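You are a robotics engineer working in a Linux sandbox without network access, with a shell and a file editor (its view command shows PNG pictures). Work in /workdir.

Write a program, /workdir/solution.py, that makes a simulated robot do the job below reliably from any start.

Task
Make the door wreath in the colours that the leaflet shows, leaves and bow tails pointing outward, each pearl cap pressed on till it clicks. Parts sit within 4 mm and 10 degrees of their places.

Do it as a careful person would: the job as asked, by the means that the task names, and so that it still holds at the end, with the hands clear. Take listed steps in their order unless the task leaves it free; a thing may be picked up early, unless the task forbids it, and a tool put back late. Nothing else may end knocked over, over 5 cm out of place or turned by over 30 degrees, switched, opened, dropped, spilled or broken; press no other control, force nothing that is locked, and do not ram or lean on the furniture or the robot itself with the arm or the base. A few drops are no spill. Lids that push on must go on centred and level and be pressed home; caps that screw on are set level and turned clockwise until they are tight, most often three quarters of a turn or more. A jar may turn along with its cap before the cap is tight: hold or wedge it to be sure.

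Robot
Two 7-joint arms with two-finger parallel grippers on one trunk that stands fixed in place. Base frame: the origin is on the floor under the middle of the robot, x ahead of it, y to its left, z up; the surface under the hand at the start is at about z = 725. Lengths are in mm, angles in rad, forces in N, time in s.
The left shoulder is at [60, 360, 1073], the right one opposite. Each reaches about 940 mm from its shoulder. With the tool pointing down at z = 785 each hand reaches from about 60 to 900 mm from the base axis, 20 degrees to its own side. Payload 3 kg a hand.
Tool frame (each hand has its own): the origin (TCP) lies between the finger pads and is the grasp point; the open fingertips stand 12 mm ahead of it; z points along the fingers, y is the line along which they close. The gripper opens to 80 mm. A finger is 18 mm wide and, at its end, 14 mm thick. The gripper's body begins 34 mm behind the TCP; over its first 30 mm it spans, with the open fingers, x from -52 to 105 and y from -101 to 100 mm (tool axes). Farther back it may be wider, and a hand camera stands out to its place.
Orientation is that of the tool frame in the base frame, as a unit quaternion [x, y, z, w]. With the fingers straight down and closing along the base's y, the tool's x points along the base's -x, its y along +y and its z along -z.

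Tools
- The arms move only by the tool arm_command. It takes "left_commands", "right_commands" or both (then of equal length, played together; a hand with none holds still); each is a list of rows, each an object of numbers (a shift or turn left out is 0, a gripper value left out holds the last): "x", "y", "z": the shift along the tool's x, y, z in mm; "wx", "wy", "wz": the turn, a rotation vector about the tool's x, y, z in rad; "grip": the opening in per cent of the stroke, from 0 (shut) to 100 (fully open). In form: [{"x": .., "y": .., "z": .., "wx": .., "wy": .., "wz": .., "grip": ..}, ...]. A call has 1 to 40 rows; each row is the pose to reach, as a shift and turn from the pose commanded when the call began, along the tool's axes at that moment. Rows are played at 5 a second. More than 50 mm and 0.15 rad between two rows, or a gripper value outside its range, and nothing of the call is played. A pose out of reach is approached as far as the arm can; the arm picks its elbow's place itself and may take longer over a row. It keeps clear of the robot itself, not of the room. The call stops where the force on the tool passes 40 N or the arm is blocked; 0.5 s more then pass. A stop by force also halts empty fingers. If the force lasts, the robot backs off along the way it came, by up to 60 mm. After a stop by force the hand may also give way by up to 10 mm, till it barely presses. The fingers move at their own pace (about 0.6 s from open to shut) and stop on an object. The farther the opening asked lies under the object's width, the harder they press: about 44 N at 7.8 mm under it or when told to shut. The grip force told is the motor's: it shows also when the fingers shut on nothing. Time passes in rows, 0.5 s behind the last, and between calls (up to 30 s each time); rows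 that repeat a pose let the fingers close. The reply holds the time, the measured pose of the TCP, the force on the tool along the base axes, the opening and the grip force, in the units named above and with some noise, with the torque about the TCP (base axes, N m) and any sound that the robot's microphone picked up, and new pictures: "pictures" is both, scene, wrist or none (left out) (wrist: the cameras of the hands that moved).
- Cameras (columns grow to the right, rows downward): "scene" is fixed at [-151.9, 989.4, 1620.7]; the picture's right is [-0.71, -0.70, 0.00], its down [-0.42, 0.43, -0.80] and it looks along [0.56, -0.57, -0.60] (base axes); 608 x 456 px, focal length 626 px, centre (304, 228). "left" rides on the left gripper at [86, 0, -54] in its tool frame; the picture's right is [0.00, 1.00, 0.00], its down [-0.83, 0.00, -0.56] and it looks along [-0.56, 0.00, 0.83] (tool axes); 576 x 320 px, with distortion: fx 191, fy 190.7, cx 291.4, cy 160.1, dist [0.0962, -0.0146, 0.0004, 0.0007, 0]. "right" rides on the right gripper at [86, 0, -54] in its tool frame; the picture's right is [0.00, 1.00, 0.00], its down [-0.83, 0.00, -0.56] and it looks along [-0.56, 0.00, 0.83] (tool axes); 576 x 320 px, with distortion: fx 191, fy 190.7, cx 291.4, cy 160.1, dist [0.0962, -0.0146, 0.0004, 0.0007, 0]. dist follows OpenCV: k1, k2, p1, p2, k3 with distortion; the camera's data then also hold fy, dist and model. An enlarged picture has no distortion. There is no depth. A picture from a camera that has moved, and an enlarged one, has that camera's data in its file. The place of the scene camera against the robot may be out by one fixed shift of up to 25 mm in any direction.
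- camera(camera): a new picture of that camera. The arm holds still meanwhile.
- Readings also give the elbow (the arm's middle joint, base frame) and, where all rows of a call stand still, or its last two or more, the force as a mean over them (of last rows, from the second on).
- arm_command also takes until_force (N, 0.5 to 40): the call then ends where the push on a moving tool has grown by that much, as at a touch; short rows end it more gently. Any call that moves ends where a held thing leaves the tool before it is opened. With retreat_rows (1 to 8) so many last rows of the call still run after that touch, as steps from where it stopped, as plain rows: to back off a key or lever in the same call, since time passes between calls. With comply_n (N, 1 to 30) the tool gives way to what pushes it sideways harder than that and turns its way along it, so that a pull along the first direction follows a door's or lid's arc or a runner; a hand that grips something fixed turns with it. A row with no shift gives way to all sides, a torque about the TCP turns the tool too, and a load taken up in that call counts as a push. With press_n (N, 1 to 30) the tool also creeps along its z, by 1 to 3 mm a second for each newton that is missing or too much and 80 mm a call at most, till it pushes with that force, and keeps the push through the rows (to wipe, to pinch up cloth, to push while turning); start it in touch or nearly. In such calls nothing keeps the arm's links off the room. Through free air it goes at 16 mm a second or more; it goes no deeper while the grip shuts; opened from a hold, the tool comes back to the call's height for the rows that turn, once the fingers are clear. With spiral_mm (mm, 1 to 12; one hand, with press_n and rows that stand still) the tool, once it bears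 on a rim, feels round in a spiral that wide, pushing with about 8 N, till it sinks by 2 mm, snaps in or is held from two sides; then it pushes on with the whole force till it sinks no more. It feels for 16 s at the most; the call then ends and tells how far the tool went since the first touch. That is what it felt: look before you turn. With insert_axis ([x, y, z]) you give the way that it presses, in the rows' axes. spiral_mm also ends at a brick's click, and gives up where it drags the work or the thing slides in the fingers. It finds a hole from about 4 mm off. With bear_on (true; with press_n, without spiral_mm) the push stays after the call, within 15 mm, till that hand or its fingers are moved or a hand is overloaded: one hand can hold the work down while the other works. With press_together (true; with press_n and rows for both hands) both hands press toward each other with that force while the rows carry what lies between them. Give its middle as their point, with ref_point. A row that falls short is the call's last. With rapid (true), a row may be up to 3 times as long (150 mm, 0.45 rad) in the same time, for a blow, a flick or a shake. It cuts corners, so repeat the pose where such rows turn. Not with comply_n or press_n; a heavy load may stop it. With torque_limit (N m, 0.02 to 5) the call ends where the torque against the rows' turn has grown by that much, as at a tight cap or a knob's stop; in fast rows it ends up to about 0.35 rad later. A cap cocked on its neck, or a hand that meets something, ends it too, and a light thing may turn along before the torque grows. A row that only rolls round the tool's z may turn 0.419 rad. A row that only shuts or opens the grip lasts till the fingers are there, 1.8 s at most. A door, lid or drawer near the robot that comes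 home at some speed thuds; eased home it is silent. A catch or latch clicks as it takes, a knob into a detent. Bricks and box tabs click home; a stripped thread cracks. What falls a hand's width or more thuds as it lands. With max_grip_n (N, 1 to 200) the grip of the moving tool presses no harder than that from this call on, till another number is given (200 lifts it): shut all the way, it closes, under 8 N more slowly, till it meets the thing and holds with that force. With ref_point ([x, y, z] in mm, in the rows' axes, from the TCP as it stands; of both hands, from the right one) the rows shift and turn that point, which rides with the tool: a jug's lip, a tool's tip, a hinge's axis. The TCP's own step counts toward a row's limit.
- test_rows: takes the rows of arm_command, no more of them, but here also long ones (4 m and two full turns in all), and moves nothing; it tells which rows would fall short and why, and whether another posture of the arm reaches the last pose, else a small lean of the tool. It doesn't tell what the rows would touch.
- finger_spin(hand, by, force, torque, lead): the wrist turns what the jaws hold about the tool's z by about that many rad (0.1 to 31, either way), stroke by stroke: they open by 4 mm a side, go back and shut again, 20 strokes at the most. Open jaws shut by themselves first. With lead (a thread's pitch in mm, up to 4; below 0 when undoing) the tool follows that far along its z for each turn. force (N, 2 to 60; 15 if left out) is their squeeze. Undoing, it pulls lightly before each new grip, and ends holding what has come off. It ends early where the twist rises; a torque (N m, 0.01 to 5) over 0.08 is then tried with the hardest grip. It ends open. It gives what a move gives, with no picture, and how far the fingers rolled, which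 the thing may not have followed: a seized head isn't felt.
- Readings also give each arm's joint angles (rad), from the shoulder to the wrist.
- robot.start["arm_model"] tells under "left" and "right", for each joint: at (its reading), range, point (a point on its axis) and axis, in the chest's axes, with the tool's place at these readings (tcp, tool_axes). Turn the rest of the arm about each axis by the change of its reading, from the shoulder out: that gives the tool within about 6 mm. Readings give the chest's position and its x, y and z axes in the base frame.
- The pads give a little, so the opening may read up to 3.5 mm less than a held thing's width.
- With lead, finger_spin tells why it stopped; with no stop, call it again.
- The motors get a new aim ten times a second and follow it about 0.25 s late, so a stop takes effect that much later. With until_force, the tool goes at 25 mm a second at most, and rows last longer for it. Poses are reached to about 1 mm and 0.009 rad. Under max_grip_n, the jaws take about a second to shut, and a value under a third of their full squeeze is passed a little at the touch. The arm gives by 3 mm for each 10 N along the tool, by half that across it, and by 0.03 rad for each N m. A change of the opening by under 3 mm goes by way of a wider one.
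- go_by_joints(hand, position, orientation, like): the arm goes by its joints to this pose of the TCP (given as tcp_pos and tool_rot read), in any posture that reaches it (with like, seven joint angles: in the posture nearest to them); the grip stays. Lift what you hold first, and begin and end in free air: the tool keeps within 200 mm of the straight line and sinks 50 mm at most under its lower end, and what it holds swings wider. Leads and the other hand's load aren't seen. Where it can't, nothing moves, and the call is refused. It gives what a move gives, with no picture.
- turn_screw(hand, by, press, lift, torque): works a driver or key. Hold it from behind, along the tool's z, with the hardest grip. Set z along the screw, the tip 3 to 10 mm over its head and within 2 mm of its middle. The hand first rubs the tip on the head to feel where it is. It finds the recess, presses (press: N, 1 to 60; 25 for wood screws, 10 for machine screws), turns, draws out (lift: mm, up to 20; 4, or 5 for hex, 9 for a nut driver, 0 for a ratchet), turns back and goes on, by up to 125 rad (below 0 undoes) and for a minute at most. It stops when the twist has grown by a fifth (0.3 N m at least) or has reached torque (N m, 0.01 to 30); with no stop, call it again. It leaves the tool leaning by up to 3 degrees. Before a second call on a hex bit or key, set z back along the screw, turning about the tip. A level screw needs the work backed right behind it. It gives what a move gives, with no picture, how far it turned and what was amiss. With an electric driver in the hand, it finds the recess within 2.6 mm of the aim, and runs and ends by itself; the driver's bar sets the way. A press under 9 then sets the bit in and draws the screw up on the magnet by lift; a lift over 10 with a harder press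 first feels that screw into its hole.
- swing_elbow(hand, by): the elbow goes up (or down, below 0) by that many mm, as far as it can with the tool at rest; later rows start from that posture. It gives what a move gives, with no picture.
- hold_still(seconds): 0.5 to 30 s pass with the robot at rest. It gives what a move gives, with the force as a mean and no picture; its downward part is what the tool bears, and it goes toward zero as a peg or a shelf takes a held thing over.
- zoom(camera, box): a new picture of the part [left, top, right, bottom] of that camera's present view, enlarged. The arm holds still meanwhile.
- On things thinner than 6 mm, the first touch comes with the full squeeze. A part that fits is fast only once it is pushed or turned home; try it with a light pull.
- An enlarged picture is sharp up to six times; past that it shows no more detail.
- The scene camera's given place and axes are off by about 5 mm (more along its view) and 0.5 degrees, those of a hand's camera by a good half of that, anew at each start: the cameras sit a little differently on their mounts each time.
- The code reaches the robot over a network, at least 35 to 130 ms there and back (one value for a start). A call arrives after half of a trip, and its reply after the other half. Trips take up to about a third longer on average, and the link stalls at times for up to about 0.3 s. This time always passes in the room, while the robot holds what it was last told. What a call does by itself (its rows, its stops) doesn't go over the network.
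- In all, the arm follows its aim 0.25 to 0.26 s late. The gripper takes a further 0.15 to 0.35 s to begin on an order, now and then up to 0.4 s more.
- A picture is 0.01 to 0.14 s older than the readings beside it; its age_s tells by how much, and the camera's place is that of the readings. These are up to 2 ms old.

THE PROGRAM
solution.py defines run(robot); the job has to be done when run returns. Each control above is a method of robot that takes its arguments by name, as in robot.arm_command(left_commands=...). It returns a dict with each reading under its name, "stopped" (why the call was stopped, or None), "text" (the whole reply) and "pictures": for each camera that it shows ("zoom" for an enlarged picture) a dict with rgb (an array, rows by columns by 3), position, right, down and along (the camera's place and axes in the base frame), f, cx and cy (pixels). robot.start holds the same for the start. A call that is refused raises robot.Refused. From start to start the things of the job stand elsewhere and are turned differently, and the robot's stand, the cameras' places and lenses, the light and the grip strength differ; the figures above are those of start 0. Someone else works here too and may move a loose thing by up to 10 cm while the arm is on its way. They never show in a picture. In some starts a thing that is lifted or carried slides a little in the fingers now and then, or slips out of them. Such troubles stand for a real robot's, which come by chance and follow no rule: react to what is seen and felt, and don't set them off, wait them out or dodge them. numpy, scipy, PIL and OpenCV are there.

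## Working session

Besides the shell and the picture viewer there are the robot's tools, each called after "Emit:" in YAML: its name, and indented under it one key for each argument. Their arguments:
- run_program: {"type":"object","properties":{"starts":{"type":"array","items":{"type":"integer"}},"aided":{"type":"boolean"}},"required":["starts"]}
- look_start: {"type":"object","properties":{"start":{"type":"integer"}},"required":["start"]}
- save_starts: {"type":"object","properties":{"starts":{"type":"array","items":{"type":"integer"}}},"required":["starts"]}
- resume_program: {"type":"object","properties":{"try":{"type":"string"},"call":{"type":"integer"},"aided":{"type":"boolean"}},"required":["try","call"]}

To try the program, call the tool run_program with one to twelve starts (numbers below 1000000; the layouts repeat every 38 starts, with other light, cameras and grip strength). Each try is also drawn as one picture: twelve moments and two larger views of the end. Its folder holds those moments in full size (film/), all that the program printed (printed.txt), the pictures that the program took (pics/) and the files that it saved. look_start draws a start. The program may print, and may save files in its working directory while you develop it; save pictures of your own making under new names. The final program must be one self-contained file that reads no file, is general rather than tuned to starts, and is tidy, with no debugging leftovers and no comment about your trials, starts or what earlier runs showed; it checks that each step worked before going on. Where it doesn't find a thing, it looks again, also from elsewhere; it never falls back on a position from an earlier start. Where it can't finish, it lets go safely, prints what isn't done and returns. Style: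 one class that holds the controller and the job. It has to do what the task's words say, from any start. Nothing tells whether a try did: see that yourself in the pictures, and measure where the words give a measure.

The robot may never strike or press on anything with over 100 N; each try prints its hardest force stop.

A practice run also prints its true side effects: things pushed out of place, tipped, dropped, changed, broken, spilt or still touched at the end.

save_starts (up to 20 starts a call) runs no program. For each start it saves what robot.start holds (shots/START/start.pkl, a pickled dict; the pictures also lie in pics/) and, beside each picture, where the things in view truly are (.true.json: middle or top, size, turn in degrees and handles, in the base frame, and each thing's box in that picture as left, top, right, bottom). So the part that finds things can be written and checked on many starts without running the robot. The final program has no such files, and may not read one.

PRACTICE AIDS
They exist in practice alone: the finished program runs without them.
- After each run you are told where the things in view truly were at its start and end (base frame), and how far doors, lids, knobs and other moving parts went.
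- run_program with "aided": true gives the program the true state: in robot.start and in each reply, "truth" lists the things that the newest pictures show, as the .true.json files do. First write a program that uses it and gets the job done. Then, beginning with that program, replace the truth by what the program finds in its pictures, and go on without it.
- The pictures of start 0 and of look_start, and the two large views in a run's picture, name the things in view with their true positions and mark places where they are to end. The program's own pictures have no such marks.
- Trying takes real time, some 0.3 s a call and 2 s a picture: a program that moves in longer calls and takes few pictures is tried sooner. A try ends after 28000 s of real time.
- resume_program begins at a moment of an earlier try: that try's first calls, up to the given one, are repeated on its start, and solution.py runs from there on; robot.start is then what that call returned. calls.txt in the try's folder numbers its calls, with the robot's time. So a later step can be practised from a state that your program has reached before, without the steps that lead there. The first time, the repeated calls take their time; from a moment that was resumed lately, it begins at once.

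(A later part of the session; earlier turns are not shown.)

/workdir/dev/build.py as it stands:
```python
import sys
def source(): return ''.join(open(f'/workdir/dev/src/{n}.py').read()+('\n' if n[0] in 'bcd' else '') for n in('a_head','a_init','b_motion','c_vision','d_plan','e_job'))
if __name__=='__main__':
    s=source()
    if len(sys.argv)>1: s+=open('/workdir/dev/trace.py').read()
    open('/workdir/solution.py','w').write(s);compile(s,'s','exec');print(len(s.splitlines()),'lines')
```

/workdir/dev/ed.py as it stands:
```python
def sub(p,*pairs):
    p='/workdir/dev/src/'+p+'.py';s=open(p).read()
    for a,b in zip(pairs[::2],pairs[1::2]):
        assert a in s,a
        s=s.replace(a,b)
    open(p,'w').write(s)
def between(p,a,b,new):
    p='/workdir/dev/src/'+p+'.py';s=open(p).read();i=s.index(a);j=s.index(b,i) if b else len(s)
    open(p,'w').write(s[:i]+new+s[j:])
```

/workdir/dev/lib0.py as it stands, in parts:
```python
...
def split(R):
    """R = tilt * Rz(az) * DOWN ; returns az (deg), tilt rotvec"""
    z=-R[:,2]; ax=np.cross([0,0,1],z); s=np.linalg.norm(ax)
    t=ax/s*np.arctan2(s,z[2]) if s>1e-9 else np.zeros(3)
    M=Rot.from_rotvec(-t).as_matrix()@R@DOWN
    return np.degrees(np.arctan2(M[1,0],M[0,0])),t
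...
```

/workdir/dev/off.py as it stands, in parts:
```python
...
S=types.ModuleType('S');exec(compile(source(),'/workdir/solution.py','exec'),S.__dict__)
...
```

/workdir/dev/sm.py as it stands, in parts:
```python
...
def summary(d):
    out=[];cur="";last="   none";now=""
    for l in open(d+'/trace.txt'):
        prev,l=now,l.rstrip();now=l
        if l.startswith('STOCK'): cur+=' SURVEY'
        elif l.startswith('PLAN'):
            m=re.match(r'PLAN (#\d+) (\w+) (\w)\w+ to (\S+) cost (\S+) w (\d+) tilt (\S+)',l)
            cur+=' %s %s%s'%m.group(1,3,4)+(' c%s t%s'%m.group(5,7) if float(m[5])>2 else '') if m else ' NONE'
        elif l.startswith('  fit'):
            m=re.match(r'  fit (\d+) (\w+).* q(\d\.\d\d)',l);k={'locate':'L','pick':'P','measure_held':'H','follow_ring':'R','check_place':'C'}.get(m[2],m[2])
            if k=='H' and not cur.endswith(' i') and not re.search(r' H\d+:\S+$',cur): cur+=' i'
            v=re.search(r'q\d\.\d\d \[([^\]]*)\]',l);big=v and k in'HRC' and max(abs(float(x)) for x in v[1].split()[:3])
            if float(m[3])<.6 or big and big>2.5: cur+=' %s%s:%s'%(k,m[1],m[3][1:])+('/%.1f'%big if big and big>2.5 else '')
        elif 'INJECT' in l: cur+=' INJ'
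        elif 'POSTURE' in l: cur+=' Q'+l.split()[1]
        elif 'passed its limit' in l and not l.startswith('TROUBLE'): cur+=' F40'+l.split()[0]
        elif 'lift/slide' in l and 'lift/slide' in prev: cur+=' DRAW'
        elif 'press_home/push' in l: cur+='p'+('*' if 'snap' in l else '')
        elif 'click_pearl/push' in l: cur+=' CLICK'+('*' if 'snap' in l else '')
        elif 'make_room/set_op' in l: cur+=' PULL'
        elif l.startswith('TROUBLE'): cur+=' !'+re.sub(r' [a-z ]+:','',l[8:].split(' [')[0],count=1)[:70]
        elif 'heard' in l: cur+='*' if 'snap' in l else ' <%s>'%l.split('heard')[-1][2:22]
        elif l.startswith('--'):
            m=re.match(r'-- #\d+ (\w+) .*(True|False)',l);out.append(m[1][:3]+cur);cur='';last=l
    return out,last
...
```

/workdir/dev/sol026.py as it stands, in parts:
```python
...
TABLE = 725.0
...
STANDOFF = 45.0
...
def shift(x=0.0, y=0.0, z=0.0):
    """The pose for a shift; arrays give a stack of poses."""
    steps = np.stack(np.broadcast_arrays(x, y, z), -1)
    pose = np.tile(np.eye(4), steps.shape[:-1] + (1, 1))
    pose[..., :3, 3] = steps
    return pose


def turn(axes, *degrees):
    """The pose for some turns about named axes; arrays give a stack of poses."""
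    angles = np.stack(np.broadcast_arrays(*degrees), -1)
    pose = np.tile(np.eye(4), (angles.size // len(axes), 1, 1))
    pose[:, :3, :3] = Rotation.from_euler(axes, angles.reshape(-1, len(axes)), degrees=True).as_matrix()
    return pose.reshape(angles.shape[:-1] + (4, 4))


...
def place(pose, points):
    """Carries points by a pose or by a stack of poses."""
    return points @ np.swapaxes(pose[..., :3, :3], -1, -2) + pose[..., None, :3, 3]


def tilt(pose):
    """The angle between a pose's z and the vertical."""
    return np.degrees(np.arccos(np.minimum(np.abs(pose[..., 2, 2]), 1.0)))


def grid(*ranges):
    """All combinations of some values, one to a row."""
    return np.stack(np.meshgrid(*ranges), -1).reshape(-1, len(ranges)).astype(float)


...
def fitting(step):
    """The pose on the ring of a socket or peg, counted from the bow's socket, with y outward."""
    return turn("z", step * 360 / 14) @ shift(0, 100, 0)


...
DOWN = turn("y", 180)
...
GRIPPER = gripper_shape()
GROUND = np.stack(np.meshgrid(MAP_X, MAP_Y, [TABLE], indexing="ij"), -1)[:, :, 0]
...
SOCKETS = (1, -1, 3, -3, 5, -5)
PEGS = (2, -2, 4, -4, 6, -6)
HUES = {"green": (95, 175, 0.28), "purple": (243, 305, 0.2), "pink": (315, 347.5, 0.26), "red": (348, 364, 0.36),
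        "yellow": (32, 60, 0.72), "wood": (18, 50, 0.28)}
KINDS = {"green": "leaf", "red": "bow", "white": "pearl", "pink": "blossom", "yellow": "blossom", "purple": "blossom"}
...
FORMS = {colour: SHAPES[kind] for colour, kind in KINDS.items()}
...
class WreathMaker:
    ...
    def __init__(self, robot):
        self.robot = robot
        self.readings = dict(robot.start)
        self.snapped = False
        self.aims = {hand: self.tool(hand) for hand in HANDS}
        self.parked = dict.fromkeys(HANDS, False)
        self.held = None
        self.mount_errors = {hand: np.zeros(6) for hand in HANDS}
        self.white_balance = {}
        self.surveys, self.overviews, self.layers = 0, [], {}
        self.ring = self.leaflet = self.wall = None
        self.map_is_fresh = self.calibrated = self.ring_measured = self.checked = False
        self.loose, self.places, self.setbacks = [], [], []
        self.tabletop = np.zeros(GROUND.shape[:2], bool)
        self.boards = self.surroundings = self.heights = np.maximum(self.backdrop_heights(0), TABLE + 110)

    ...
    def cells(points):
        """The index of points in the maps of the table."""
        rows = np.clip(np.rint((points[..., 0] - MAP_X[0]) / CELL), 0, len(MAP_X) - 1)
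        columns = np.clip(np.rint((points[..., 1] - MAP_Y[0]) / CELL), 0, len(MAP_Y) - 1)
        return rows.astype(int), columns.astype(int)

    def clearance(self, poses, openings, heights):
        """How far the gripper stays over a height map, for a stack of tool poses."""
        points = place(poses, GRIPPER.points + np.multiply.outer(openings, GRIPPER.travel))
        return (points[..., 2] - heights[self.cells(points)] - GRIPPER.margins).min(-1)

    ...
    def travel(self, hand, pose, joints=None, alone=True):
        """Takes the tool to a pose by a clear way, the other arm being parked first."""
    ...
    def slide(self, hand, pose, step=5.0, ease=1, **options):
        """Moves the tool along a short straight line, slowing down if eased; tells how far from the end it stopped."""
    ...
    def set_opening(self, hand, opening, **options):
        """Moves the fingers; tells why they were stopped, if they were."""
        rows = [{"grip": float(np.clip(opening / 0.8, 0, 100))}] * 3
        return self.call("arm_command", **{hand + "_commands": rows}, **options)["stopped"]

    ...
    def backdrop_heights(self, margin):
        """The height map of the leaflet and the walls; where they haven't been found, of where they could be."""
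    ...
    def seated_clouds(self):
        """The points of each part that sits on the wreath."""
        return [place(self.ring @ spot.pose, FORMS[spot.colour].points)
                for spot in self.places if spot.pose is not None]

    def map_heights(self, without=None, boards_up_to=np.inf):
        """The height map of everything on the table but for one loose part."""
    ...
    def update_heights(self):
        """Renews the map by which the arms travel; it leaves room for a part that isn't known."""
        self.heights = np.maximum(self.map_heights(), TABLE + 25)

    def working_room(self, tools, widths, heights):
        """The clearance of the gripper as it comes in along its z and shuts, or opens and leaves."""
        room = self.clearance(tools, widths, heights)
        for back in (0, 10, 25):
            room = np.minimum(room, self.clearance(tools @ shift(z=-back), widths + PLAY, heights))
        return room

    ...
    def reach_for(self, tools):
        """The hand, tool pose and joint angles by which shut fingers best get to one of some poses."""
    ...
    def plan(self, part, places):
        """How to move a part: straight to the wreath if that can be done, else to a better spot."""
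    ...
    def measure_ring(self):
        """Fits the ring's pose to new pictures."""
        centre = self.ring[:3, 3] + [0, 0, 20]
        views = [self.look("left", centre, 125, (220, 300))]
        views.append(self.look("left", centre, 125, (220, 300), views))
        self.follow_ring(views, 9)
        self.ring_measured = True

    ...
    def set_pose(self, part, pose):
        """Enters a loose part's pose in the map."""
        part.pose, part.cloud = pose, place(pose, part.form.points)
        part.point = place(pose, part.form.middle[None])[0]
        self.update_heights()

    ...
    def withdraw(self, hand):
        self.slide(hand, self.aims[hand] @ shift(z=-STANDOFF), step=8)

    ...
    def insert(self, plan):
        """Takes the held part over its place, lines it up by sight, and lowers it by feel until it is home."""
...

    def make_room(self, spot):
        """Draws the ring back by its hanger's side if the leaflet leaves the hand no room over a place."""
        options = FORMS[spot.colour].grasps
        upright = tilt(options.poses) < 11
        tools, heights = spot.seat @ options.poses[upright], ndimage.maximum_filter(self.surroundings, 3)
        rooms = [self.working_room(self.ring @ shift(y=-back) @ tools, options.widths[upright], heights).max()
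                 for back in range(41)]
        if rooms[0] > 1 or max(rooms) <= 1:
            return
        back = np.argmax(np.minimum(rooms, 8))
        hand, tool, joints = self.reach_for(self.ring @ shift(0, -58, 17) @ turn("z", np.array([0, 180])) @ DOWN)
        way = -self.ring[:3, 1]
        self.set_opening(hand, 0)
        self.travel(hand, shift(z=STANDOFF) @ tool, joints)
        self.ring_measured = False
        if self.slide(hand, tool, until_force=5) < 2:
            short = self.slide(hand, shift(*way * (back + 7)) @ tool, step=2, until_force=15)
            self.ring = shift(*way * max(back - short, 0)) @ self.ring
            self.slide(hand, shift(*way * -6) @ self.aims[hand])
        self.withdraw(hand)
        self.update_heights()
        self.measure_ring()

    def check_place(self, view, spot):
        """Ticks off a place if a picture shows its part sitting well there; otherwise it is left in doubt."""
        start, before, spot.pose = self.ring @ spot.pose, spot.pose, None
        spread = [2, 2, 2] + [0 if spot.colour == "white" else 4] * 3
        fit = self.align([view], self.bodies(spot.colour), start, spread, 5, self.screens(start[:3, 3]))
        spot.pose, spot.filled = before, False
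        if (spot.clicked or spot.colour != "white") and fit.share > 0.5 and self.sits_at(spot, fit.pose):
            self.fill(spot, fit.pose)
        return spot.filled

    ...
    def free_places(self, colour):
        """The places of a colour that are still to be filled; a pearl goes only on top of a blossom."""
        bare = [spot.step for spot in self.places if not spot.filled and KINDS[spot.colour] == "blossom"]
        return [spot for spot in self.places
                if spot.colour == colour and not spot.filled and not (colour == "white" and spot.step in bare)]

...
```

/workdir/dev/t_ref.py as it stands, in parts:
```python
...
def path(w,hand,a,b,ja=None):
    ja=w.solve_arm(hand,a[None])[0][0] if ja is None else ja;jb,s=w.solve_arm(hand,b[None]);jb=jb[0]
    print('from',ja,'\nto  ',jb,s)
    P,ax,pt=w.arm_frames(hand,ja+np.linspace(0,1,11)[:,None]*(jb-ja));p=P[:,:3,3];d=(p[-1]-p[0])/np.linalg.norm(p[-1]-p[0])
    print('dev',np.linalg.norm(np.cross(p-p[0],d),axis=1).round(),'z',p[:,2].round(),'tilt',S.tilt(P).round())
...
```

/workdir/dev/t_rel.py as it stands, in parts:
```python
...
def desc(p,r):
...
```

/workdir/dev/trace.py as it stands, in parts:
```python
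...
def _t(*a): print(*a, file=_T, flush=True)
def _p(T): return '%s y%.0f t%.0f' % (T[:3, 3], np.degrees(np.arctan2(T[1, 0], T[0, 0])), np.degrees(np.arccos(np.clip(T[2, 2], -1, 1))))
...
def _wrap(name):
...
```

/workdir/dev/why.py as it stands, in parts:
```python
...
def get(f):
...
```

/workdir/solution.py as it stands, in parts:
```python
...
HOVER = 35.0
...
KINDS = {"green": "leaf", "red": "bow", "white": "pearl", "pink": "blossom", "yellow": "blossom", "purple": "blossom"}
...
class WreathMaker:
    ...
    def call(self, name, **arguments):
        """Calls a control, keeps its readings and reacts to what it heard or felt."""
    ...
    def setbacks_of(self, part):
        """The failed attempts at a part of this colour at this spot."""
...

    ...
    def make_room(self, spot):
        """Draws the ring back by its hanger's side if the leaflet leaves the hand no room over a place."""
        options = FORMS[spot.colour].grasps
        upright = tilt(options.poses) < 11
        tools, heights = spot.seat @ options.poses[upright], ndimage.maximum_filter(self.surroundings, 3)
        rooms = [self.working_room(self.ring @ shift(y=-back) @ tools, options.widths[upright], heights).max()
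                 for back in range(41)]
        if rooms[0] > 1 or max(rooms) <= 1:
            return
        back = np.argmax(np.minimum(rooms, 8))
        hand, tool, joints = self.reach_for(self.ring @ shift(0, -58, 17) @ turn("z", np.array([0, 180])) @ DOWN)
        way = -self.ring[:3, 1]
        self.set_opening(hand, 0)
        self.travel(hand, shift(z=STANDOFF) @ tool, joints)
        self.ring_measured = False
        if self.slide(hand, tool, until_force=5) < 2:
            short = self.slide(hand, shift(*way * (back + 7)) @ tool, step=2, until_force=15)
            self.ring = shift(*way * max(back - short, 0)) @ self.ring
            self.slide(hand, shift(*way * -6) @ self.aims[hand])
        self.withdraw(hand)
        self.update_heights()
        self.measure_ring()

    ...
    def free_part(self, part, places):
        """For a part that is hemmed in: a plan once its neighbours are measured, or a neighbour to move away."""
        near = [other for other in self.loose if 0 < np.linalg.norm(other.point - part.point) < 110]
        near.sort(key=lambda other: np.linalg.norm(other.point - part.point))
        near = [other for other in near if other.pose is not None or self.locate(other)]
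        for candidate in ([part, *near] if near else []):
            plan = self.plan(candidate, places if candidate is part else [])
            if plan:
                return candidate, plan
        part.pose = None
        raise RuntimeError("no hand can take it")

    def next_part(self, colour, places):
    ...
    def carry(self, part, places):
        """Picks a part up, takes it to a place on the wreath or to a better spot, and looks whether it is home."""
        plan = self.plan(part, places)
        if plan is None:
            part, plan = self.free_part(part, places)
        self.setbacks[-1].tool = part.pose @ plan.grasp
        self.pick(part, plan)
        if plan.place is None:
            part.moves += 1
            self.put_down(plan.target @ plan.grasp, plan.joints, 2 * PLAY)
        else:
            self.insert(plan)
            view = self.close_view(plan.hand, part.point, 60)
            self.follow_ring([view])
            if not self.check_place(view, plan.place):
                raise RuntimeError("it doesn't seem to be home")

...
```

View /workdir/runs/026_start300/film.png

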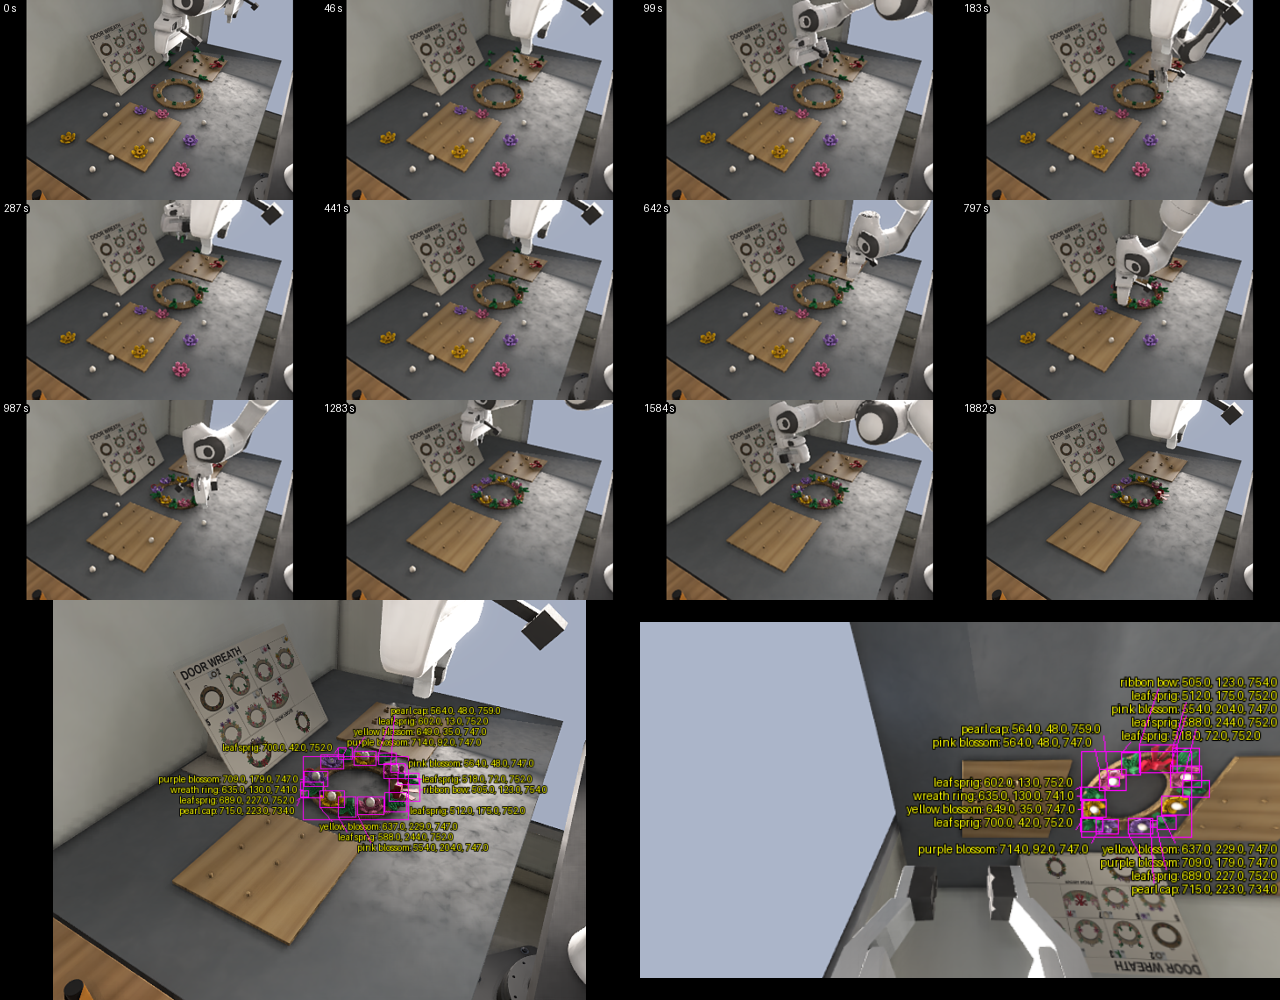

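```bash
cd /workdir; ls runs/026_start300/pics | grep zoom.png | sort -n | tail -42 | tr '\n' ' '; cat dev/mont.py; grep -v -E "go_by_joints|hold_still|camera" runs/026_start300/calls.txt | tail -60 | awk '{printf "%s:%s ",$1,$4}'
```

```text
1097_zoom.png 1101_zoom.png 1104_zoom.png 1108_zoom.png 1116_zoom.png 1118_zoom.png 1127_zoom.png 1131_zoom.png 1134_zoom.png 1137_zoom.png 1140_zoom.png 1143_zoom.png 1146_zoom.png 1149_zoom.png 1152_zoom.png 1155_zoom.png 1158_zoom.png 1161_zoom.png 1164_zoom.png 1167_zoom.png 1171_zoom.png 1174_zoom.png 1177_zoom.png 1180_zoom.png 1183_zoom.png 1186_zoom.png 1189_zoom.png 1192_zoom.png 1195_zoom.png 1198_zoom.png 1201_zoom.png 1204_zoom.png 1207_zoom.png 1210_zoom.png 1213_zoom.png 1216_zoom.png 1219_zoom.png 1223_zoom.png 1226_zoom.png 1229_zoom.png 1232_zoom.png 1235_zoom.png import sys
from PIL import Image
def mont(files,out,cols,scale=1):
    ims=[Image.open(f).convert('RGB') for f in files]
    ims=[i.resize((int(i.width*scale),int(i.height*scale)),Image.LANCZOS) for i in ims]
    w=max(i.width for i in ims);h=max(i.height for i in ims)
    rows=(len(ims)+cols-1)//cols
    M=Image.new('RGB',(w*cols,h*rows))
    for k,i in enumerate(ims): M.paste(i,((k%cols)*w,(k//cols)*h))
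    M.save(out)
if __name__=='__main__':
    mont(sys.argv[4:],sys.argv[1],int(sys.argv[2]),float(sys.argv[3]))
1007:zoom 1010:zoom 1013:zoom 1016:zoom 1019:zoom 1022:zoom 1025:zoom 1028:zoom 1031:zoom 1035:zoom 1038:zoom 1039:arm_command 1042:zoom 1043:arm_command 1044:arm_command 1045:arm_command 1049:zoom 1051:zoom 1052:arm_command 1053:arm_command 1054:arm_command 1056:arm_command 1057:arm_command 1058:arm_command 1060:zoom 1064:zoom 1067:zoom 1070:zoom 1073:zoom 1076:zoom 1079:zoom 1082:zoom 1085:zoom 1088:zoom 1091:zoom 1094:zoom 1097:zoom 1100:zoom 1103:zoom 1106:zoom 1109:zoom 1112:zoom 1115:zoom 1118:zoom 1121:zoom 1124:zoom 1127:zoom 1130:zoom 1133:zoom 1136:zoom 1139:zoom 1142:zoom 1145:zoom 1148:zoom 1151:zoom 1154:zoom 1157:zoom 1160:zoom 1163:zoom 1166:zoom 
```

```bash
cd /workdir/runs/026_start300/pics; python /workdir/dev/mont.py /workdir/dev/m1.png 2 0.9 1229_zoom.png 1232_zoom.png 1235_zoom.png 1226_zoom.png
```

```text
(no output)
```

View /workdir/dev/m1.png

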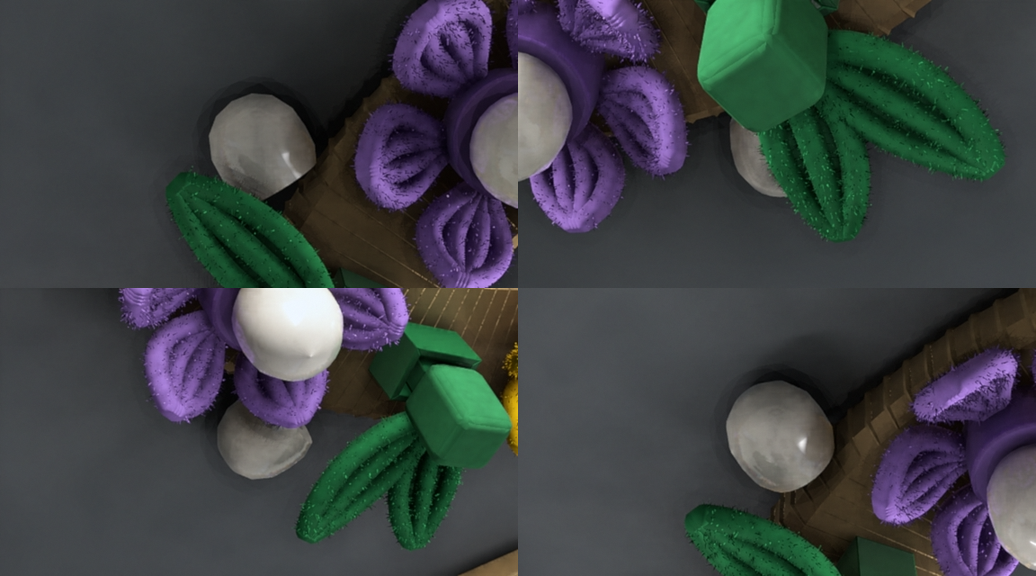

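```bash
cd /workdir; for f in runs/*/trace.txt; do grep -B6 "TROUBLE.*slipped" $f | grep -E "^  #|TROUBLE" | cut -c1-150 | awk -v f=$f '{ if ($0 ~ /TROUBLE/) print "   ",substr(f,6,12), $2,$3,$4, $NF; else if ($0 ~ /left the|heard|stopped|w 0\./) print $0}' ; done | head -70; grep -l slipped runs/*/printed.txt | wc -l; ls runs/01[3-9]*/printed.txt runs/02*/printed.txt | wc -l
```

```text
  #171 pick/slide l [ 451.6 -105.7  794.3] F [-0.8 -0.2  0. ] w 0.0 stopped in row 8 (left hand): the held thing left the tool; the commanded pose is 
    012_start13/ #171 green leaf 'check_grip']
  #459 put_down/slide l [468.2  23.6 767.5] F [-0.6 -0.8  0.7] w 0.0 stopped in row 9 (left hand): the held thing left the tool; the commanded pose is
  #460 put_down/slide l [468.1  23.6 767.5] F [-0.5 -0.4  1. ] w 0.0 stopped in row 3 (left hand): the force on the tool changed by as much as was ask
    012_start13/ #460 green leaf 'check_grip']
  #784 travel/swing r [561.4 111.6 803. ] F [-0.8  0.9 -0.6] w 0.0 
    012_start22/ #784 white pearl 'check_grip']
  #115 pick/set_opening r [409.2  78.4 752.4] F [-0.9 -0.6  0.3] w 13.3 stopped in row 1 (right hand): the force on the tool passed its limit at 40 N 
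  #117 travel/swing r [552.  122.2 800.5] F [-0.3  0.3  0. ] w 11.2 stopped (right hand): the held thing left the tool; the commanded pose is now the 
    013_start33/ #118 green leaf: 'call']
  #516 pick/set_opening l [912.1 414.7 743.8] F [-1.2  0.6  4.1] w 10.0 stopped in row 1 (left hand): the held thing left the tool; the commanded pose
    013_start33/ #518 pink blossom: 'call']
  #306 travel/swing l [499.7 -22.4 803.2] F [0.1 0.2 0.3] w 0.1 stopped (left hand): the held thing left the tool; the commanded pose is now the measu
    014_start44/ #309 green leaf: 'lose_hold']
  #590 travel/swing l [554.7 188.8 868.7] F [-0.8  1.   1.8] w 0.0 stopped (left hand): the held thing left the tool; the commanded pose is now the me
    014_start44/ #593 white pearl: 'lose_hold']
  #683 travel/swing l [386.1 -34.4 804.9] F [-1.7  0.2  0.4] w 0.1 stopped (left hand): the held thing left the tool; the commanded pose is now the me
    014_start48/ #686 white pearl: 'lose_hold']
    014_start58/ #299 green leaf: 'lose_hold']
    014_start58/ #470 green leaf: 'lose_hold']
  #268 travel/swing l [755.8 318.1 823.5] F [-2. -1.  2.] w 38.4 stopped (left hand): the held thing left the tool; the commanded pose is now the meas
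  #270 lose_hold/slide l [758.1 320.8 866.1] F [-0.5  0.7 -0.6] w 0.0 
    014_start60/ #273 pink blossom: 'lose
  #601 pick/slide l [626.  408.9 797.2] F [-0.4 -0.2  0.1] w 0.0 stopped in row 8 (left hand): the held thing left the tool; the commanded pose is now
    014_start60/ #604 white pearl: 'lose_hold']
  #684 travel/swing r [ 691.3 -101.9  803. ] F [0.4 1.7 0.2] w 0.0 stopped (right hand): the held thing left the tool; the commanded pose is now the m
    015_start15/ #687 red bow: 'lose_hold']
  #394 travel/swing l [760.  232.5 842.2] F [-0.8 -0.7  0.9] w 33.9 stopped (left hand): the held thing left the tool; the commanded pose is now the m
    015_start17/ #397 purple blossom: 'lose_hold']
  #675 travel/swing r [508.5 122.5 872.9] F [ 0.4  0.5 -1.2] w 0.2 stopped (right hand): the held thing left the tool; the commanded pose is now the m
    015_start17/ #678 red bow: 'lose_hold']
  #310 travel/swing l [910.  473.9 849.4] F [-0.1 -0.1  0.9] w 0.2 stopped (left hand): the held thing left the tool; the commanded pose is now the me
    015_start21/ #313 pink blossom: 'lose_hold']
  #397 travel/swing r [708.5  86.3 854.7] F [ 1.  -2.1  0.8] w 31.2 stopped (right hand): the held thing left the tool; the commanded pose is now the 
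    015_start24/ #400 purple blossom: 'lose_hold']
  #534 travel/swing l [643.  245.1 802.6] F [ 0.2  0.1 -0.4] w 0.0 stopped (left hand): the held thing left the tool; the commanded pose is now the me
    015_start28/ #537 white pearl: 'lose_hold']
  #579 travel/swing l [646.8 109.4 806.7] F [-0.6  0.9 -0.6] w 0.0 stopped (left hand): the held thing left the tool; the commanded pose is now the me
    017_start59/ #582 white pearl: 'lose_hold']
    017_start59/ #662 white pearl: 'insert']
  #664 put_down/slide l [582.  431.6 789. ] F [-0.1  0.4 -0.4] w 0.0 stopped in row 3 (left hand): the held thing left the tool; the commanded pose is
    017_start59/ #667 white pearl: 'lose_hold']
  #1753 travel/swing l [595.1 262.5 803.4] F [ 0.  -0.5  1.1] w 0.0 stopped (left hand): the held thing left the tool; the commanded pose is now the m
    017_start59/ #1756 white pearl: 'lose_hold']
    017_start80/ #395 yellow blossom: 'measure_held']
  #396 travel/swing l [720.8 406.4 949.4] F [-0.8  1.7  0.5] w 31.9 stopped (left hand): the held thing left the tool; the commanded pose is now the m
    017_start80/ #399 yellow blossom: 'lose_hold']
  #555 lift/slide l [749.7 233.5 795.6] F [-0.1  0.4  1.4] w 24.5 stopped in row 8 (left hand): the held thing left the tool; the commanded pose is no
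    017_start80/ #558 purple blossom: 'lose_hold']
  #296 lift/slide r [ 761.1 -461.1  787.4] F [-0.6 -1.   0.2] w 0.2 stopped in row 8 (right hand): the held thing left the tool; the commanded pose is
    017_start89/ #299 green leaf: 'lose_hold']
  #474 travel/swing l [643.3 198.2 819.2] F [ 0.4 -3.  -0.3] w 0.0 stopped (left hand): the held thing left the tool; the commanded pose is now the me
    017_start96/ #477 purple blossom: 'lose_hold']
  #763 lift/slide r [473.3 155.7 792.6] F [-1.1  0.2 -0.7] w 0.0 stopped in row 8 (right hand): the held thing left the tool; the commanded pose is no
    017_start96/ #766 white pearl: 'lose_hold']
  #877 lift/slide l [848.8 516.9 788.2] F [0.  0.1 0.3] w 0.0 
    017_start96/ #880 white pearl: 'lose_hold']
  #275 travel/swing l [679.7 225.6 854.6] F [-1.  -0.2  1.3] w 9.0 stopped (left hand): the held thing left the tool; the commanded pose is now the me
    017_start98/ #278 pink blossom: 'lose_hold']
  #668 lift/slide l [557.2 468.5 795.9] F [ 0.3 -0.5 -1.6] w 0.3 stopped in row 8 (left hand): the held thing left the tool; the commanded pose is now
    017_start98/ #671 white pearl: 'lose_hold']
  #372 travel/swing l [482.9 274.2 814.9] F [ 0.1 -1.1  0.3] w 15.3 stopped (left hand): the held thing left the tool; the commanded pose is now the m
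    025_start238 #375 yellow blossom: 'lose_hold']
22
76
```

```bash
cd /workdir; cat dev/off.py; cat dev/t_far.py; cat > /tmp/ed1.py <<'E'
import sys;sys.path.insert(0,'/workdir/dev')
from ed import *
between('e_job','    def make_room(self, spot):','    def check_place(self',
'''    def draw_ring(self, step, far):
        """Draws the ring some way toward a fitting that has no blossom, with the shut fingertips inside it."""
        side = self.ring @ fitting(step)
        hand, tool, joints = self.reach_for(side @ shift(0, -42, 17) @ turn("z", np.array([-90, 90])) @ DOWN)
        way = side[:3, 1]
        self.set_opening(hand, 0)
        self.travel(hand, shift(z=STANDOFF) @ tool, joints)
        self.ring_measured = False
        if self.slide(hand, tool, until_force=5) < 2:
            gone = way * max(far - self.slide(hand, shift(*way * (far + 12)) @ tool, step=2, until_force=15), 0)
            self.ring, self.drawn = shift(*gone) @ self.ring, self.drawn + gone
            self.slide(hand, shift(*way * -8) @ self.aims[hand])
        self.withdraw(hand)
        self.update_heights()
        self.measure_ring()

    def make_room(self, spot):
        """Draws the ring back by its hanger's side if the leaflet leaves the hand no room over a place."""
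        options = FORMS[spot.colour].grasps
        upright = tilt(options.poses) < 11
        tools, heights = spot.seat @ options.poses[upright], ndimage.maximum_filter(self.surroundings, 3)
        rooms = [self.working_room(self.ring @ shift(y=-back) @ tools, options.widths[upright], heights).max()
                 for back in range(41)]
        if rooms[0] <= 1 < max(rooms):
            self.draw_ring(HANGER_STEP, np.argmax(np.minimum(rooms, 8)))

    def uncover(self, part):
        """Draws the ring away from a part that lies on the table too close to it; tells whether it did."""
        def gaps(points, move):
            return np.abs(np.linalg.norm((points - self.ring[:3, 3] - move)[:, :2], axis=1) - 100) - 20

        if part.cloud[:, 2].min() > TABLE + 11 or gaps(part.cloud, 0).min() > 35:
            return False
        things = np.concatenate([GROUND[np.maximum(self.boards, self.backdrop_heights(50)) > TABLE]]
                                + [other.cloud for other in self.loose])
        ways = []
        for step, far in grid((0, HANGER_STEP) + SOCKETS, (15, 25, 35)):
            move = far * (self.ring @ fitting(step))[:3, 1]
            if np.linalg.norm(self.drawn + move) < 45 and (gaps(things, move) < 2).sum() <= (gaps(things, 0) < 2).sum():
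                ways.append((np.mean(gaps(part.cloud, move) - gaps(part.cloud, 0)), step, far))
        for gain, step, far in sorted(ways, reverse=True):
            with suppress(LookupError):
                if gain > 5:
                    self.draw_ring(step, far)
                    return True
        return False

''')
sub('a_head','PEGS = (2, -2, 4, -4, 6, -6)\n','PEGS = (2, -2, 4, -4, 6, -6)\nHANGER_STEP = 7\n')
sub('a_init','        self.ring = self.leaflet = self.wall = None\n','        self.ring = self.leaflet = self.wall = None\n        self.drawn = np.zeros(3)\n')
E
python /tmp/ed1.py; python dev/build.py
```

```text
import sys,pickle,glob,time,types
import numpy as np,cv2
sys.path.insert(0,'/workdir/dev')
from build import source
np.set_printoptions(suppress=True,precision=2,linewidth=200)
S=types.ModuleType('S');exec(compile(source(),'/workdir/solution.py','exec'),S.__dict__)
START=pickle.load(open('/workdir/shots/0/start.pkl','rb'))
def blank(): return S.WreathMaker(types.SimpleNamespace(start=START))
def load(f):
    L=pickle.load(open(f,'rb'));w=blank()
    for v in L: v.hidden=w.cover(v)
    w.overviews=[v for v in L if v.tag=='survey'];w.balance_colours();w.ring,w.mount_errors=pickle.load(open(f[:-7]+'cal.pkl','rb'));w.draw_layers();w.find_backdrop()
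    return w,L
def show(w,v,bodies,reach=1.5):
    im=v.rgb.copy();e=w.edges(v,bodies,reach)
    for p,f,g in zip(w.project(v,e.points)[0],e.found,e.gaps): cv2.circle(im,tuple(int(round(x)) for x in p),1,(0,255,255) if f and abs(g)<.7 else (255,0,255),-1)
    return im
def save(ims,cols,name='dev/m1.png',k=1):
    ims=[cv2.resize(i,(int(576*k),int(320*k)),interpolation=cv2.INTER_AREA) if k else i for i in ims]
    while len(ims)%cols: ims.append(ims[0]*0)
    cv2.imwrite(name,np.vstack([np.hstack(ims[i:i+cols]) for i in range(0,len(ims),cols)])[:,:,::-1])
def yaw(T): return round(float(np.degrees(np.arctan2(T[1,0],T[0,0]))),2)
FILES=sorted(glob.glob('runs/01[01]_*/log.pkl'))
def restore(f):
    d=pickle.load(open(f,'rb'));w=blank()
    for v in d['views']:
        v.rgb=cv2.imdecode(v.png,-1);v.hidden=np.unpackbits(v.hid)[:v.rgb.shape[0]*v.rgb.shape[1]].reshape(v.rgb.shape[:2])>0;v.scores={}
    w.white_balance,w.mount_errors,w.ring=d['wb'],d['me'],d['ring']
    return w,d
import sys;sys.path.insert(0,'dev')
from t_rel import *
for a in sys.argv[1:]:
    r,ks=a.split(':')
    for k in ks.split(','):
        w,p=get('runs/%s/fits/%03d_plan.pkl'%(r.replace('/','_start'),int(k)));w.setbacks=[];t=time.time();w.widen_tabletop(p.point[None])
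        print(r,k,p.point.round(),'moves',p.moves,'r%.0f'%min(np.linalg.norm((p.point-w.shoulder(h))[:2]) for h in S.HANDS),'t%.0f'%np.degrees(np.arccos(p.pose[2,2])),desc(p,w.plan(p,w.free_places(p.colour))),'%.1fs'%(time.time()-t),flush=True)
1697 lines
```

```bash
cd /workdir; cat dev/t_rel.py | head -20; cat > /tmp/ed2.py <<'E'
import sys;sys.path.insert(0,'/workdir/dev')
from ed import *
between('e_job','    def draw_ring(self, step, far):','        self.set_opening(hand, 0)',
'''    def inside_ring(self, step):
        """Tool poses that put the shut fingertips into the ring, near a fitting that has no blossom."""
        return self.ring @ fitting(step) @ shift(0, -42, 17) @ turn("z", np.array([-90, 90])) @ DOWN

    def draw_ring(self, step, far):
        """Draws the ring some way toward one of its fittings."""
        hand, tool, joints = self.reach_for(self.inside_ring(step))
        way = (self.ring @ fitting(step))[:3, 1]
''')
between('e_job','    def uncover(self, part):','    def check_place(self',
'''    def uncover(self, part):
        """Draws the ring away from a part that lies on the table too close to it; tells whether it did."""
        def gaps(points, move):
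            return np.abs(np.linalg.norm((points - self.ring[:3, 3] - move)[:, :2], axis=1) - 100) - 20

        if part.cloud[:, 2].min() > TABLE + 11 or gaps(part.cloud, 0).min() > 35:
            return False
        things = [GROUND[np.maximum(self.boards, self.backdrop_heights(50)) > TABLE]]
        things = np.concatenate(things + [other.cloud for other in self.loose])
        heights, ways = self.map_heights(), [(5, None, 0)]
        for step, far in grid((0, HANGER_STEP) + SOCKETS, (15, 25, 35)):
            move = far * (self.ring @ fitting(step))[:3, 1]
            clear = self.clearance(self.inside_ring(step), 0, heights).min() > 0
            clear &= (gaps(things, move) < 0).sum() <= (gaps(things, 0) < 0).sum()
            if clear and np.linalg.norm(self.drawn + move) < 45:
                ways.append((np.mean(gaps(part.cloud, move) - gaps(part.cloud, 0)), step, far))
        _, step, far = max(ways, key=lambda way: way[0])
        if far:
            self.draw_ring(step, far)
        return far > 0

''')
E
python /tmp/ed2.py; python dev/build.py; ls runs/025_start*/fits/*_plan.pkl | wc -l; grep -H "PLAN.*white.*RELAY" runs/025*/trace.txt | cut -c1-120; ls runs/025_start122/fits/*_plan.pkl
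```

```text
import sys;sys.path.insert(0,'dev')
from why import *
import tracemalloc
def desc(p,r):
    if r is None: return 'NONE'
    u=r.target[2,:3];return "%s %s c%.1f w%.0f tilt %.0f/%.0f up(%.0f,%.0f) z%.2f grasp %s closing %s"%(r.hand,r.place.step if r.place else 'R',r.cost,r.width,S.tilt(p.pose@r.grasp),S.tilt(r.target@r.grasp),*np.degrees(np.arcsin(u[:2])),u[2],r.grasp[:3,3].round(1),r.grasp[:3,1].round(2))
if __name__=='__main__':
  for a in sys.argv[1:]:
    r,ks=a.split(':')
    for k in ks.split(','):
        w,p=get('runs/%s/fits/%03d_plan.pkl'%(r.replace('/','_start'),int(k)));p.moves=0;w.setbacks=[];t=time.time()
        print(r,k,p.point.round(),'t%.0f'%np.degrees(np.arccos(p.pose[2,2])),desc(p,w.plan(p,w.free_places(p.colour))),'%.1fs'%(time.time()-t))
1700 lines
36
runs/025_start122/trace.txt:PLAN #413 white left to RELAY cost 9.5 w 18 tilt 19/50 grasp [10.1  0.  10.2] y180 t105 targ
runs/025_start134/trace.txt:PLAN #595 white left to RELAY cost 10.2 w 18 tilt 11/54 grasp [13.1  0.  13.9] y180 t100 tar
runs/025_start238/trace.txt:PLAN #538 white left to RELAY cost 12.6 w 18 tilt 19/30 grasp [ 9.9 -0.   3.9] y180 t70 targ
runs/025_start238/trace.txt:PLAN #558 white left to RELAY cost 12.5 w 18 tilt 18/30 grasp [9.9 0.  3.9] y0 t70 target [4
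runs/025_start238/trace.txt:PLAN #577 white left to RELAY cost 14.4 w 18 tilt 13/50 grasp [14.5  0.   6. ] y180 t100 tar
runs/025_start122/fits/019_plan.pkl
runs/025_start122/fits/061_plan.pkl
runs/025_start122/fits/089_plan.pkl
```

```bash
cd /workdir; cat dev/why.py | head -12; cat > dev/t_unc.py <<'E'
import sys;sys.path.insert(0,'dev')
from t_rel import *
w,p=get('runs/025_start122/fits/089_plan.pkl');w.setbacks=[];p.moves=0;R0=w.ring.copy();rng=np.random.default_rng(int(sys.argv[1]))
w.loose=[p]
def draw(step,far): w.ring=S.shift(*far*(w.ring@S.fitting(step))[:3,1])@w.ring;print('draw',step,far,end=' ')
w.draw_ring=draw
if sys.argv[1]=='0':
  for step in (0,7,1,3):
    for a in (0,90):
        t=R0@S.fitting(step)@S.shift(0,-42+(7 if a==0 else 12),17)@S.turn('z',a)@S.DOWN
        pts=S.place(t,S.GRIPPER.points);cl=np.concatenate(w.seated_clouds()+[S.place(R0,S.FITTINGS)])
        print(step,a,S.cKDTree(cl).query(pts)[0].min().round(1),w.clearance(w.inside_ring(step),0,w.map_heights()))
for r in [(60,70),(130,140)][int(sys.argv[1])]:
  for ang in range(0,360,33):
    w.ring=R0.copy();c=S.place(R0@S.turn('z',ang),np.array([[0,r,0]]))[0]
    if w.boards[w.cells(c)]>726: continue
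    lie=rng.random()<.6
    Q=S.turn('z',rng.uniform(0,360))@S.turn('y',-80 if lie else 0);Q=S.shift(*(c-S.place(Q,p.form.middle[None])[0]))@Q;Q=S.shift(z=725-S.place(Q,p.form.corners)[:,2].min())@Q
    w.set_pose(p,Q);t=time.time();pl=w.plan(p,w.free_places('white'));print(r,ang,'side' if lie else 'up',desc(p,pl)[:22],end=' ')
    if pl is None and w.uncover(p): print(desc(p,w.plan(p,w.free_places('white')))[:22],end='')
    print(' %.0fs'%(time.time()-t),flush=True)
E
python dev/t_unc.py 0 > /tmp/u0 2>&1 & python dev/t_unc.py 1 > /tmp/u1 2>&1; wait; cat /tmp/u0 /tmp/u1
```

```text
import sys;sys.path.insert(0,'/workdir/dev')
from off import *
def get(f):
    w=blank();vars(w).update(pickle.load(open(f,'rb')))
    for p in w.loose: p.form=S.FORMS[p.colour]
    for s in w.places: vars(s).setdefault('pose',None)
    return w,[p for p in w.loose if p.me][0]
def why(w,p,more=0):
    H=w.map_heights(p);print(p.colour,p.point,'tilt',np.degrees(np.arccos(p.pose[2,2])).round(),'yaw',yaw(p.pose),'setbacks',len(w.setbacks_of(p)))
    for hand in S.HANDS:
      for name,o in[('std',p.form.grasps)]+[('rough%d'%k,w.rough_grasps(p,hand,k)) for k in(0,-20,20,-40,40)]:
        idx=np.flatnonzero((p.pose@o.poses)[:,2,2]<-.45);tools=p.pose@o.poses[idx]
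0 0 11.6 [4.4 4.4]
0 90 6.0 [4.4 4.4]
7 0 8.2 [1.16 1.16]
7 90 3.6 [1.16 1.16]
1 0 3.0 [1.68 1.68]
1 90 3.6 [1.68 1.68]
3 0 4.0 [1.94 1.94]
3 90 3.9 [1.94 1.94]
60 0 up right 4 c1.1 w18 tilt   0s
60 33 side right R c15.6 w20 tilt  1s
60 66 up left 2 c1.2 w18 tilt 5  0s
60 99 up left -4 c1.7 w18 tilt   0s
60 132 side NONE draw 7.0 35.0 right R c4.0 w18 tilt  3s
60 165 up right 6 c1.5 w18 tilt   0s
60 198 up left -4 c0.9 w18 tilt   1s
60 231 up NONE draw 7.0 35.0 left -4 c0.2 w18 tilt  2s
60 264 up left -4 c1.1 w18 tilt   0s
60 297 side left R c15.3 w19 tilt   1s
60 330 side left R c15.0 w19 tilt   1s
70 0 up right R c7.3 w14 tilt   1s
70 33 up NONE draw 0.0 35.0 left -4 c0.4 w18 tilt  2s
70 66 up right R c7.0 w15 tilt   1s
70 99 up NONE draw 5.0 35.0 left -4 c0.3 w18 tilt  3s
70 132 up NONE draw 7.0 35.0 left -4 c0.2 w18 tilt  2s
70 165 side NONE draw 5.0 35.0 left R c6.0 w18 tilt 1 3s
70 198 side NONE draw -5.0 35.0 right R c4.7 w18 tilt  3s
70 231 side NONE draw 7.0 35.0 right R c13.9 w20 tilt 2s
70 264 up NONE draw -5.0 35.0 left -4 c0.3 w18 tilt  2s
70 297 side NONE draw -1.0 35.0 right R c4.4 w18 tilt  3s
70 330 side NONE draw 0.0 35.0 right R c5.5 w18 tilt  3s
130 0 side right R c9.1 w19 tilt   1s
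130 33 side NONE draw -5.0 35.0 right R c10.6 w19 tilt 3s
130 66 side NONE draw -5.0 35.0 left R c5.9 w18 tilt 1 3s
130 99 up left R c6.4 w13 tilt 1  1s
130 132 side NONE draw -1.0 35.0 right R c5.5 w18 tilt  3s
130 165 up NONE draw -1.0 35.0 left -4 c0.2 w18 tilt  3s
130 198 side left R c18.3 w19 tilt   1s
130 231 side NONE draw 1.0 35.0 left R c14.0 w20 tilt  2s
130 264 side NONE draw 3.0 35.0 left R c4.6 w18 tilt 2 3s
130 297 side NONE draw 5.0 35.0 right R c7.3 w18 tilt  3s
130 330 up NONE draw 5.0 35.0 left -4 c0.2 w18 tilt  3s
140 0 side right R c4.0 w18 tilt   1s
140 33 up left R c6.5 w14 tilt 1  1s
140 66 side NONE draw -5.0 35.0 left R c3.8 w18 tilt 3 3s
140 99 side left R c15.1 w19 tilt   1s
140 132 side NONE draw -1.0 35.0 right R c13.8 w20 tilt 2s
140 165 up left R c6.6 w13 tilt 1  1s
140 198 up left R c6.5 w13 tilt 1  1s
140 231 side NONE draw 1.0 35.0 left R c3.9 w18 tilt 3 3s
140 264 side right R c17.2 w14 tilt  1s
140 297 up right R c6.8 w15 tilt   1s
140 330 side NONE draw 5.0 35.0 right R c4.1 w18 tilt  3s
```

```bash
cd /workdir; cat > /tmp/ed3.py <<'E'
import sys;sys.path.insert(0,'/workdir/dev')
from ed import *
sub('e_job','turn("z", np.array([-90, 90])) @ DOWN','turn("z", np.array([0, 180])) @ DOWN','(far + 12)','(far + 7)','way * -8','way * -6',
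'''        for candidate in ([part, *near] if near else []):
            plan = self.plan(candidate, places if candidate is part else [])
            if plan:
                return candidate, plan
        part.pose = None
        raise RuntimeError("no hand can take it")
''','''        for candidate in ([part, *near] if near else []):
            plan = self.plan(candidate, places if candidate is part else [])
            if plan:
                return candidate, plan
        return part, None
''',
'''            part, plan = self.free_part(part, places)
        self.setbacks[-1].tool''','''            part, plan = self.free_part(part, places)
        if plan is None or (plan.place is None and len(self.setbacks_of(part)) > 1):
            pose, part.pose = part.pose, None
            if self.uncover(part):
                return
            if plan is None:
                raise RuntimeError("no hand can take it")
            part.pose = pose
        self.setbacks[-1].tool''')
E
python /tmp/ed3.py; cat >> dev/trace.py <<'E'
@_wrap('draw_ring')
def _(old, self, step, far): _t('DRAWRING #%d' % _S.n, step, far, _p(self.ring)); old(self, step, far); _t('  ring now', _p(self.ring))
@_wrap('insert')
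def _(old, self, plan):
    kind = KINDS[self.held.part.colour]; key = (kind, sum(s.filled for s in self.places if KINDS[s.colour] == kind))
    if key not in DROPS: return old(self, plan)
    DROPS.remove(key); hand = plan.hand; a = _S.rng.uniform(0, 6.28); d = _S.rng.uniform(5, 50) * np.array([np.cos(a), np.sin(a)])
    try: self.travel(hand, shift(*d, HOVER + _S.rng.uniform(3, 40)) @ plan.target @ plan.grasp, plan.joints)
    except RuntimeError: return old(self, plan)
    self.held, self.map_is_fresh = None, False; self.set_opening(hand, plan.width + 16); self.call('hold_still', seconds=1.0); _t('DROP #%d' % _S.n, kind, plan.place.step, d)
    self.slide(hand, shift(z=STANDOFF) @ self.aims[hand], step=8)
    r = self.robot.camera(camera='scene'); c = self.ring[:3, 3]; me = self.tool(hand)[:3, 3]
    seats = np.array([(self.ring @ s.seat)[:3, 3] for s in self.places if s.filled and KINDS[s.colour] == kind] + [[0, 0, 0]])
    _t('  landed', [(t['name'][:6], t['centre'], 'r%.0f' % np.linalg.norm((t['centre'] - c)[:2]), t.get('tilt')) for t in _S.truth if kind in t['name'] and np.linalg.norm((t['centre'] - me)[:2]) < 130 and np.linalg.norm((seats - t['centre'])[:, :2], axis=1).min() > (22 if kind == 'leaf' else 4)])
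    raise RuntimeError('dropped on purpose')
DROPS = []
E
cat > dev/build.py <<'E'
import sys
def source(): return ''.join(open(f'/workdir/dev/src/{n}.py').read()+('\n' if n[0] in 'bcd' else '') for n in('a_head','a_init','b_motion','c_vision','d_plan','e_job'))
if __name__=='__main__':
    s=source()
    if len(sys.argv)>1: s+=open('/workdir/dev/trace.py').read()
    if len(sys.argv)>2: s+='DROPS = [(k, int(n)) for k, c in %s.items() for n in _S.rng.choice(1 if k == "bow" else 6, c, replace=False)]\n'%sys.argv[2]
    open('/workdir/solution.py','w').write(s);compile(s,'s','exec');print(len(s.splitlines()),'lines')
E
python - <<'E'
s=open('/workdir/dev/sm.py').read()
s=s.replace("""        elif 'INJECT' in l""","""        elif l.startswith('DRAWRING'): cur+=' RING%s/%s'%tuple(l.split()[2:4])
        elif l.startswith('  landed'): cur+=' '+re.sub(r"['\\[\\]() ]|\\.0\\b",'',l[8:])
        elif 'INJECT' in l""").replace("        elif 'make_room/set_op' in l: cur+=' PULL'\n","")
open('/workdir/dev/sm.py','w').write(s)
E
python dev/build.py dev '{"leaf":1,"blossom":2,"pearl":3,"bow":1}'; python dev/mock.py 34; tail -3 solution.py
```

```text
1808 lines
The wreath is done.
34 rss309 legs 145 21s g:r-3(3.4)
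    raise RuntimeError('dropped on purpose')
DROPS = []
DROPS = [(k, int(n)) for k, c in {"leaf":1,"blossom":2,"pearl":3,"bow":1}.items() for n in _S.rng.choice(1 if k == "bow" else 6, c, replace=False)]
```

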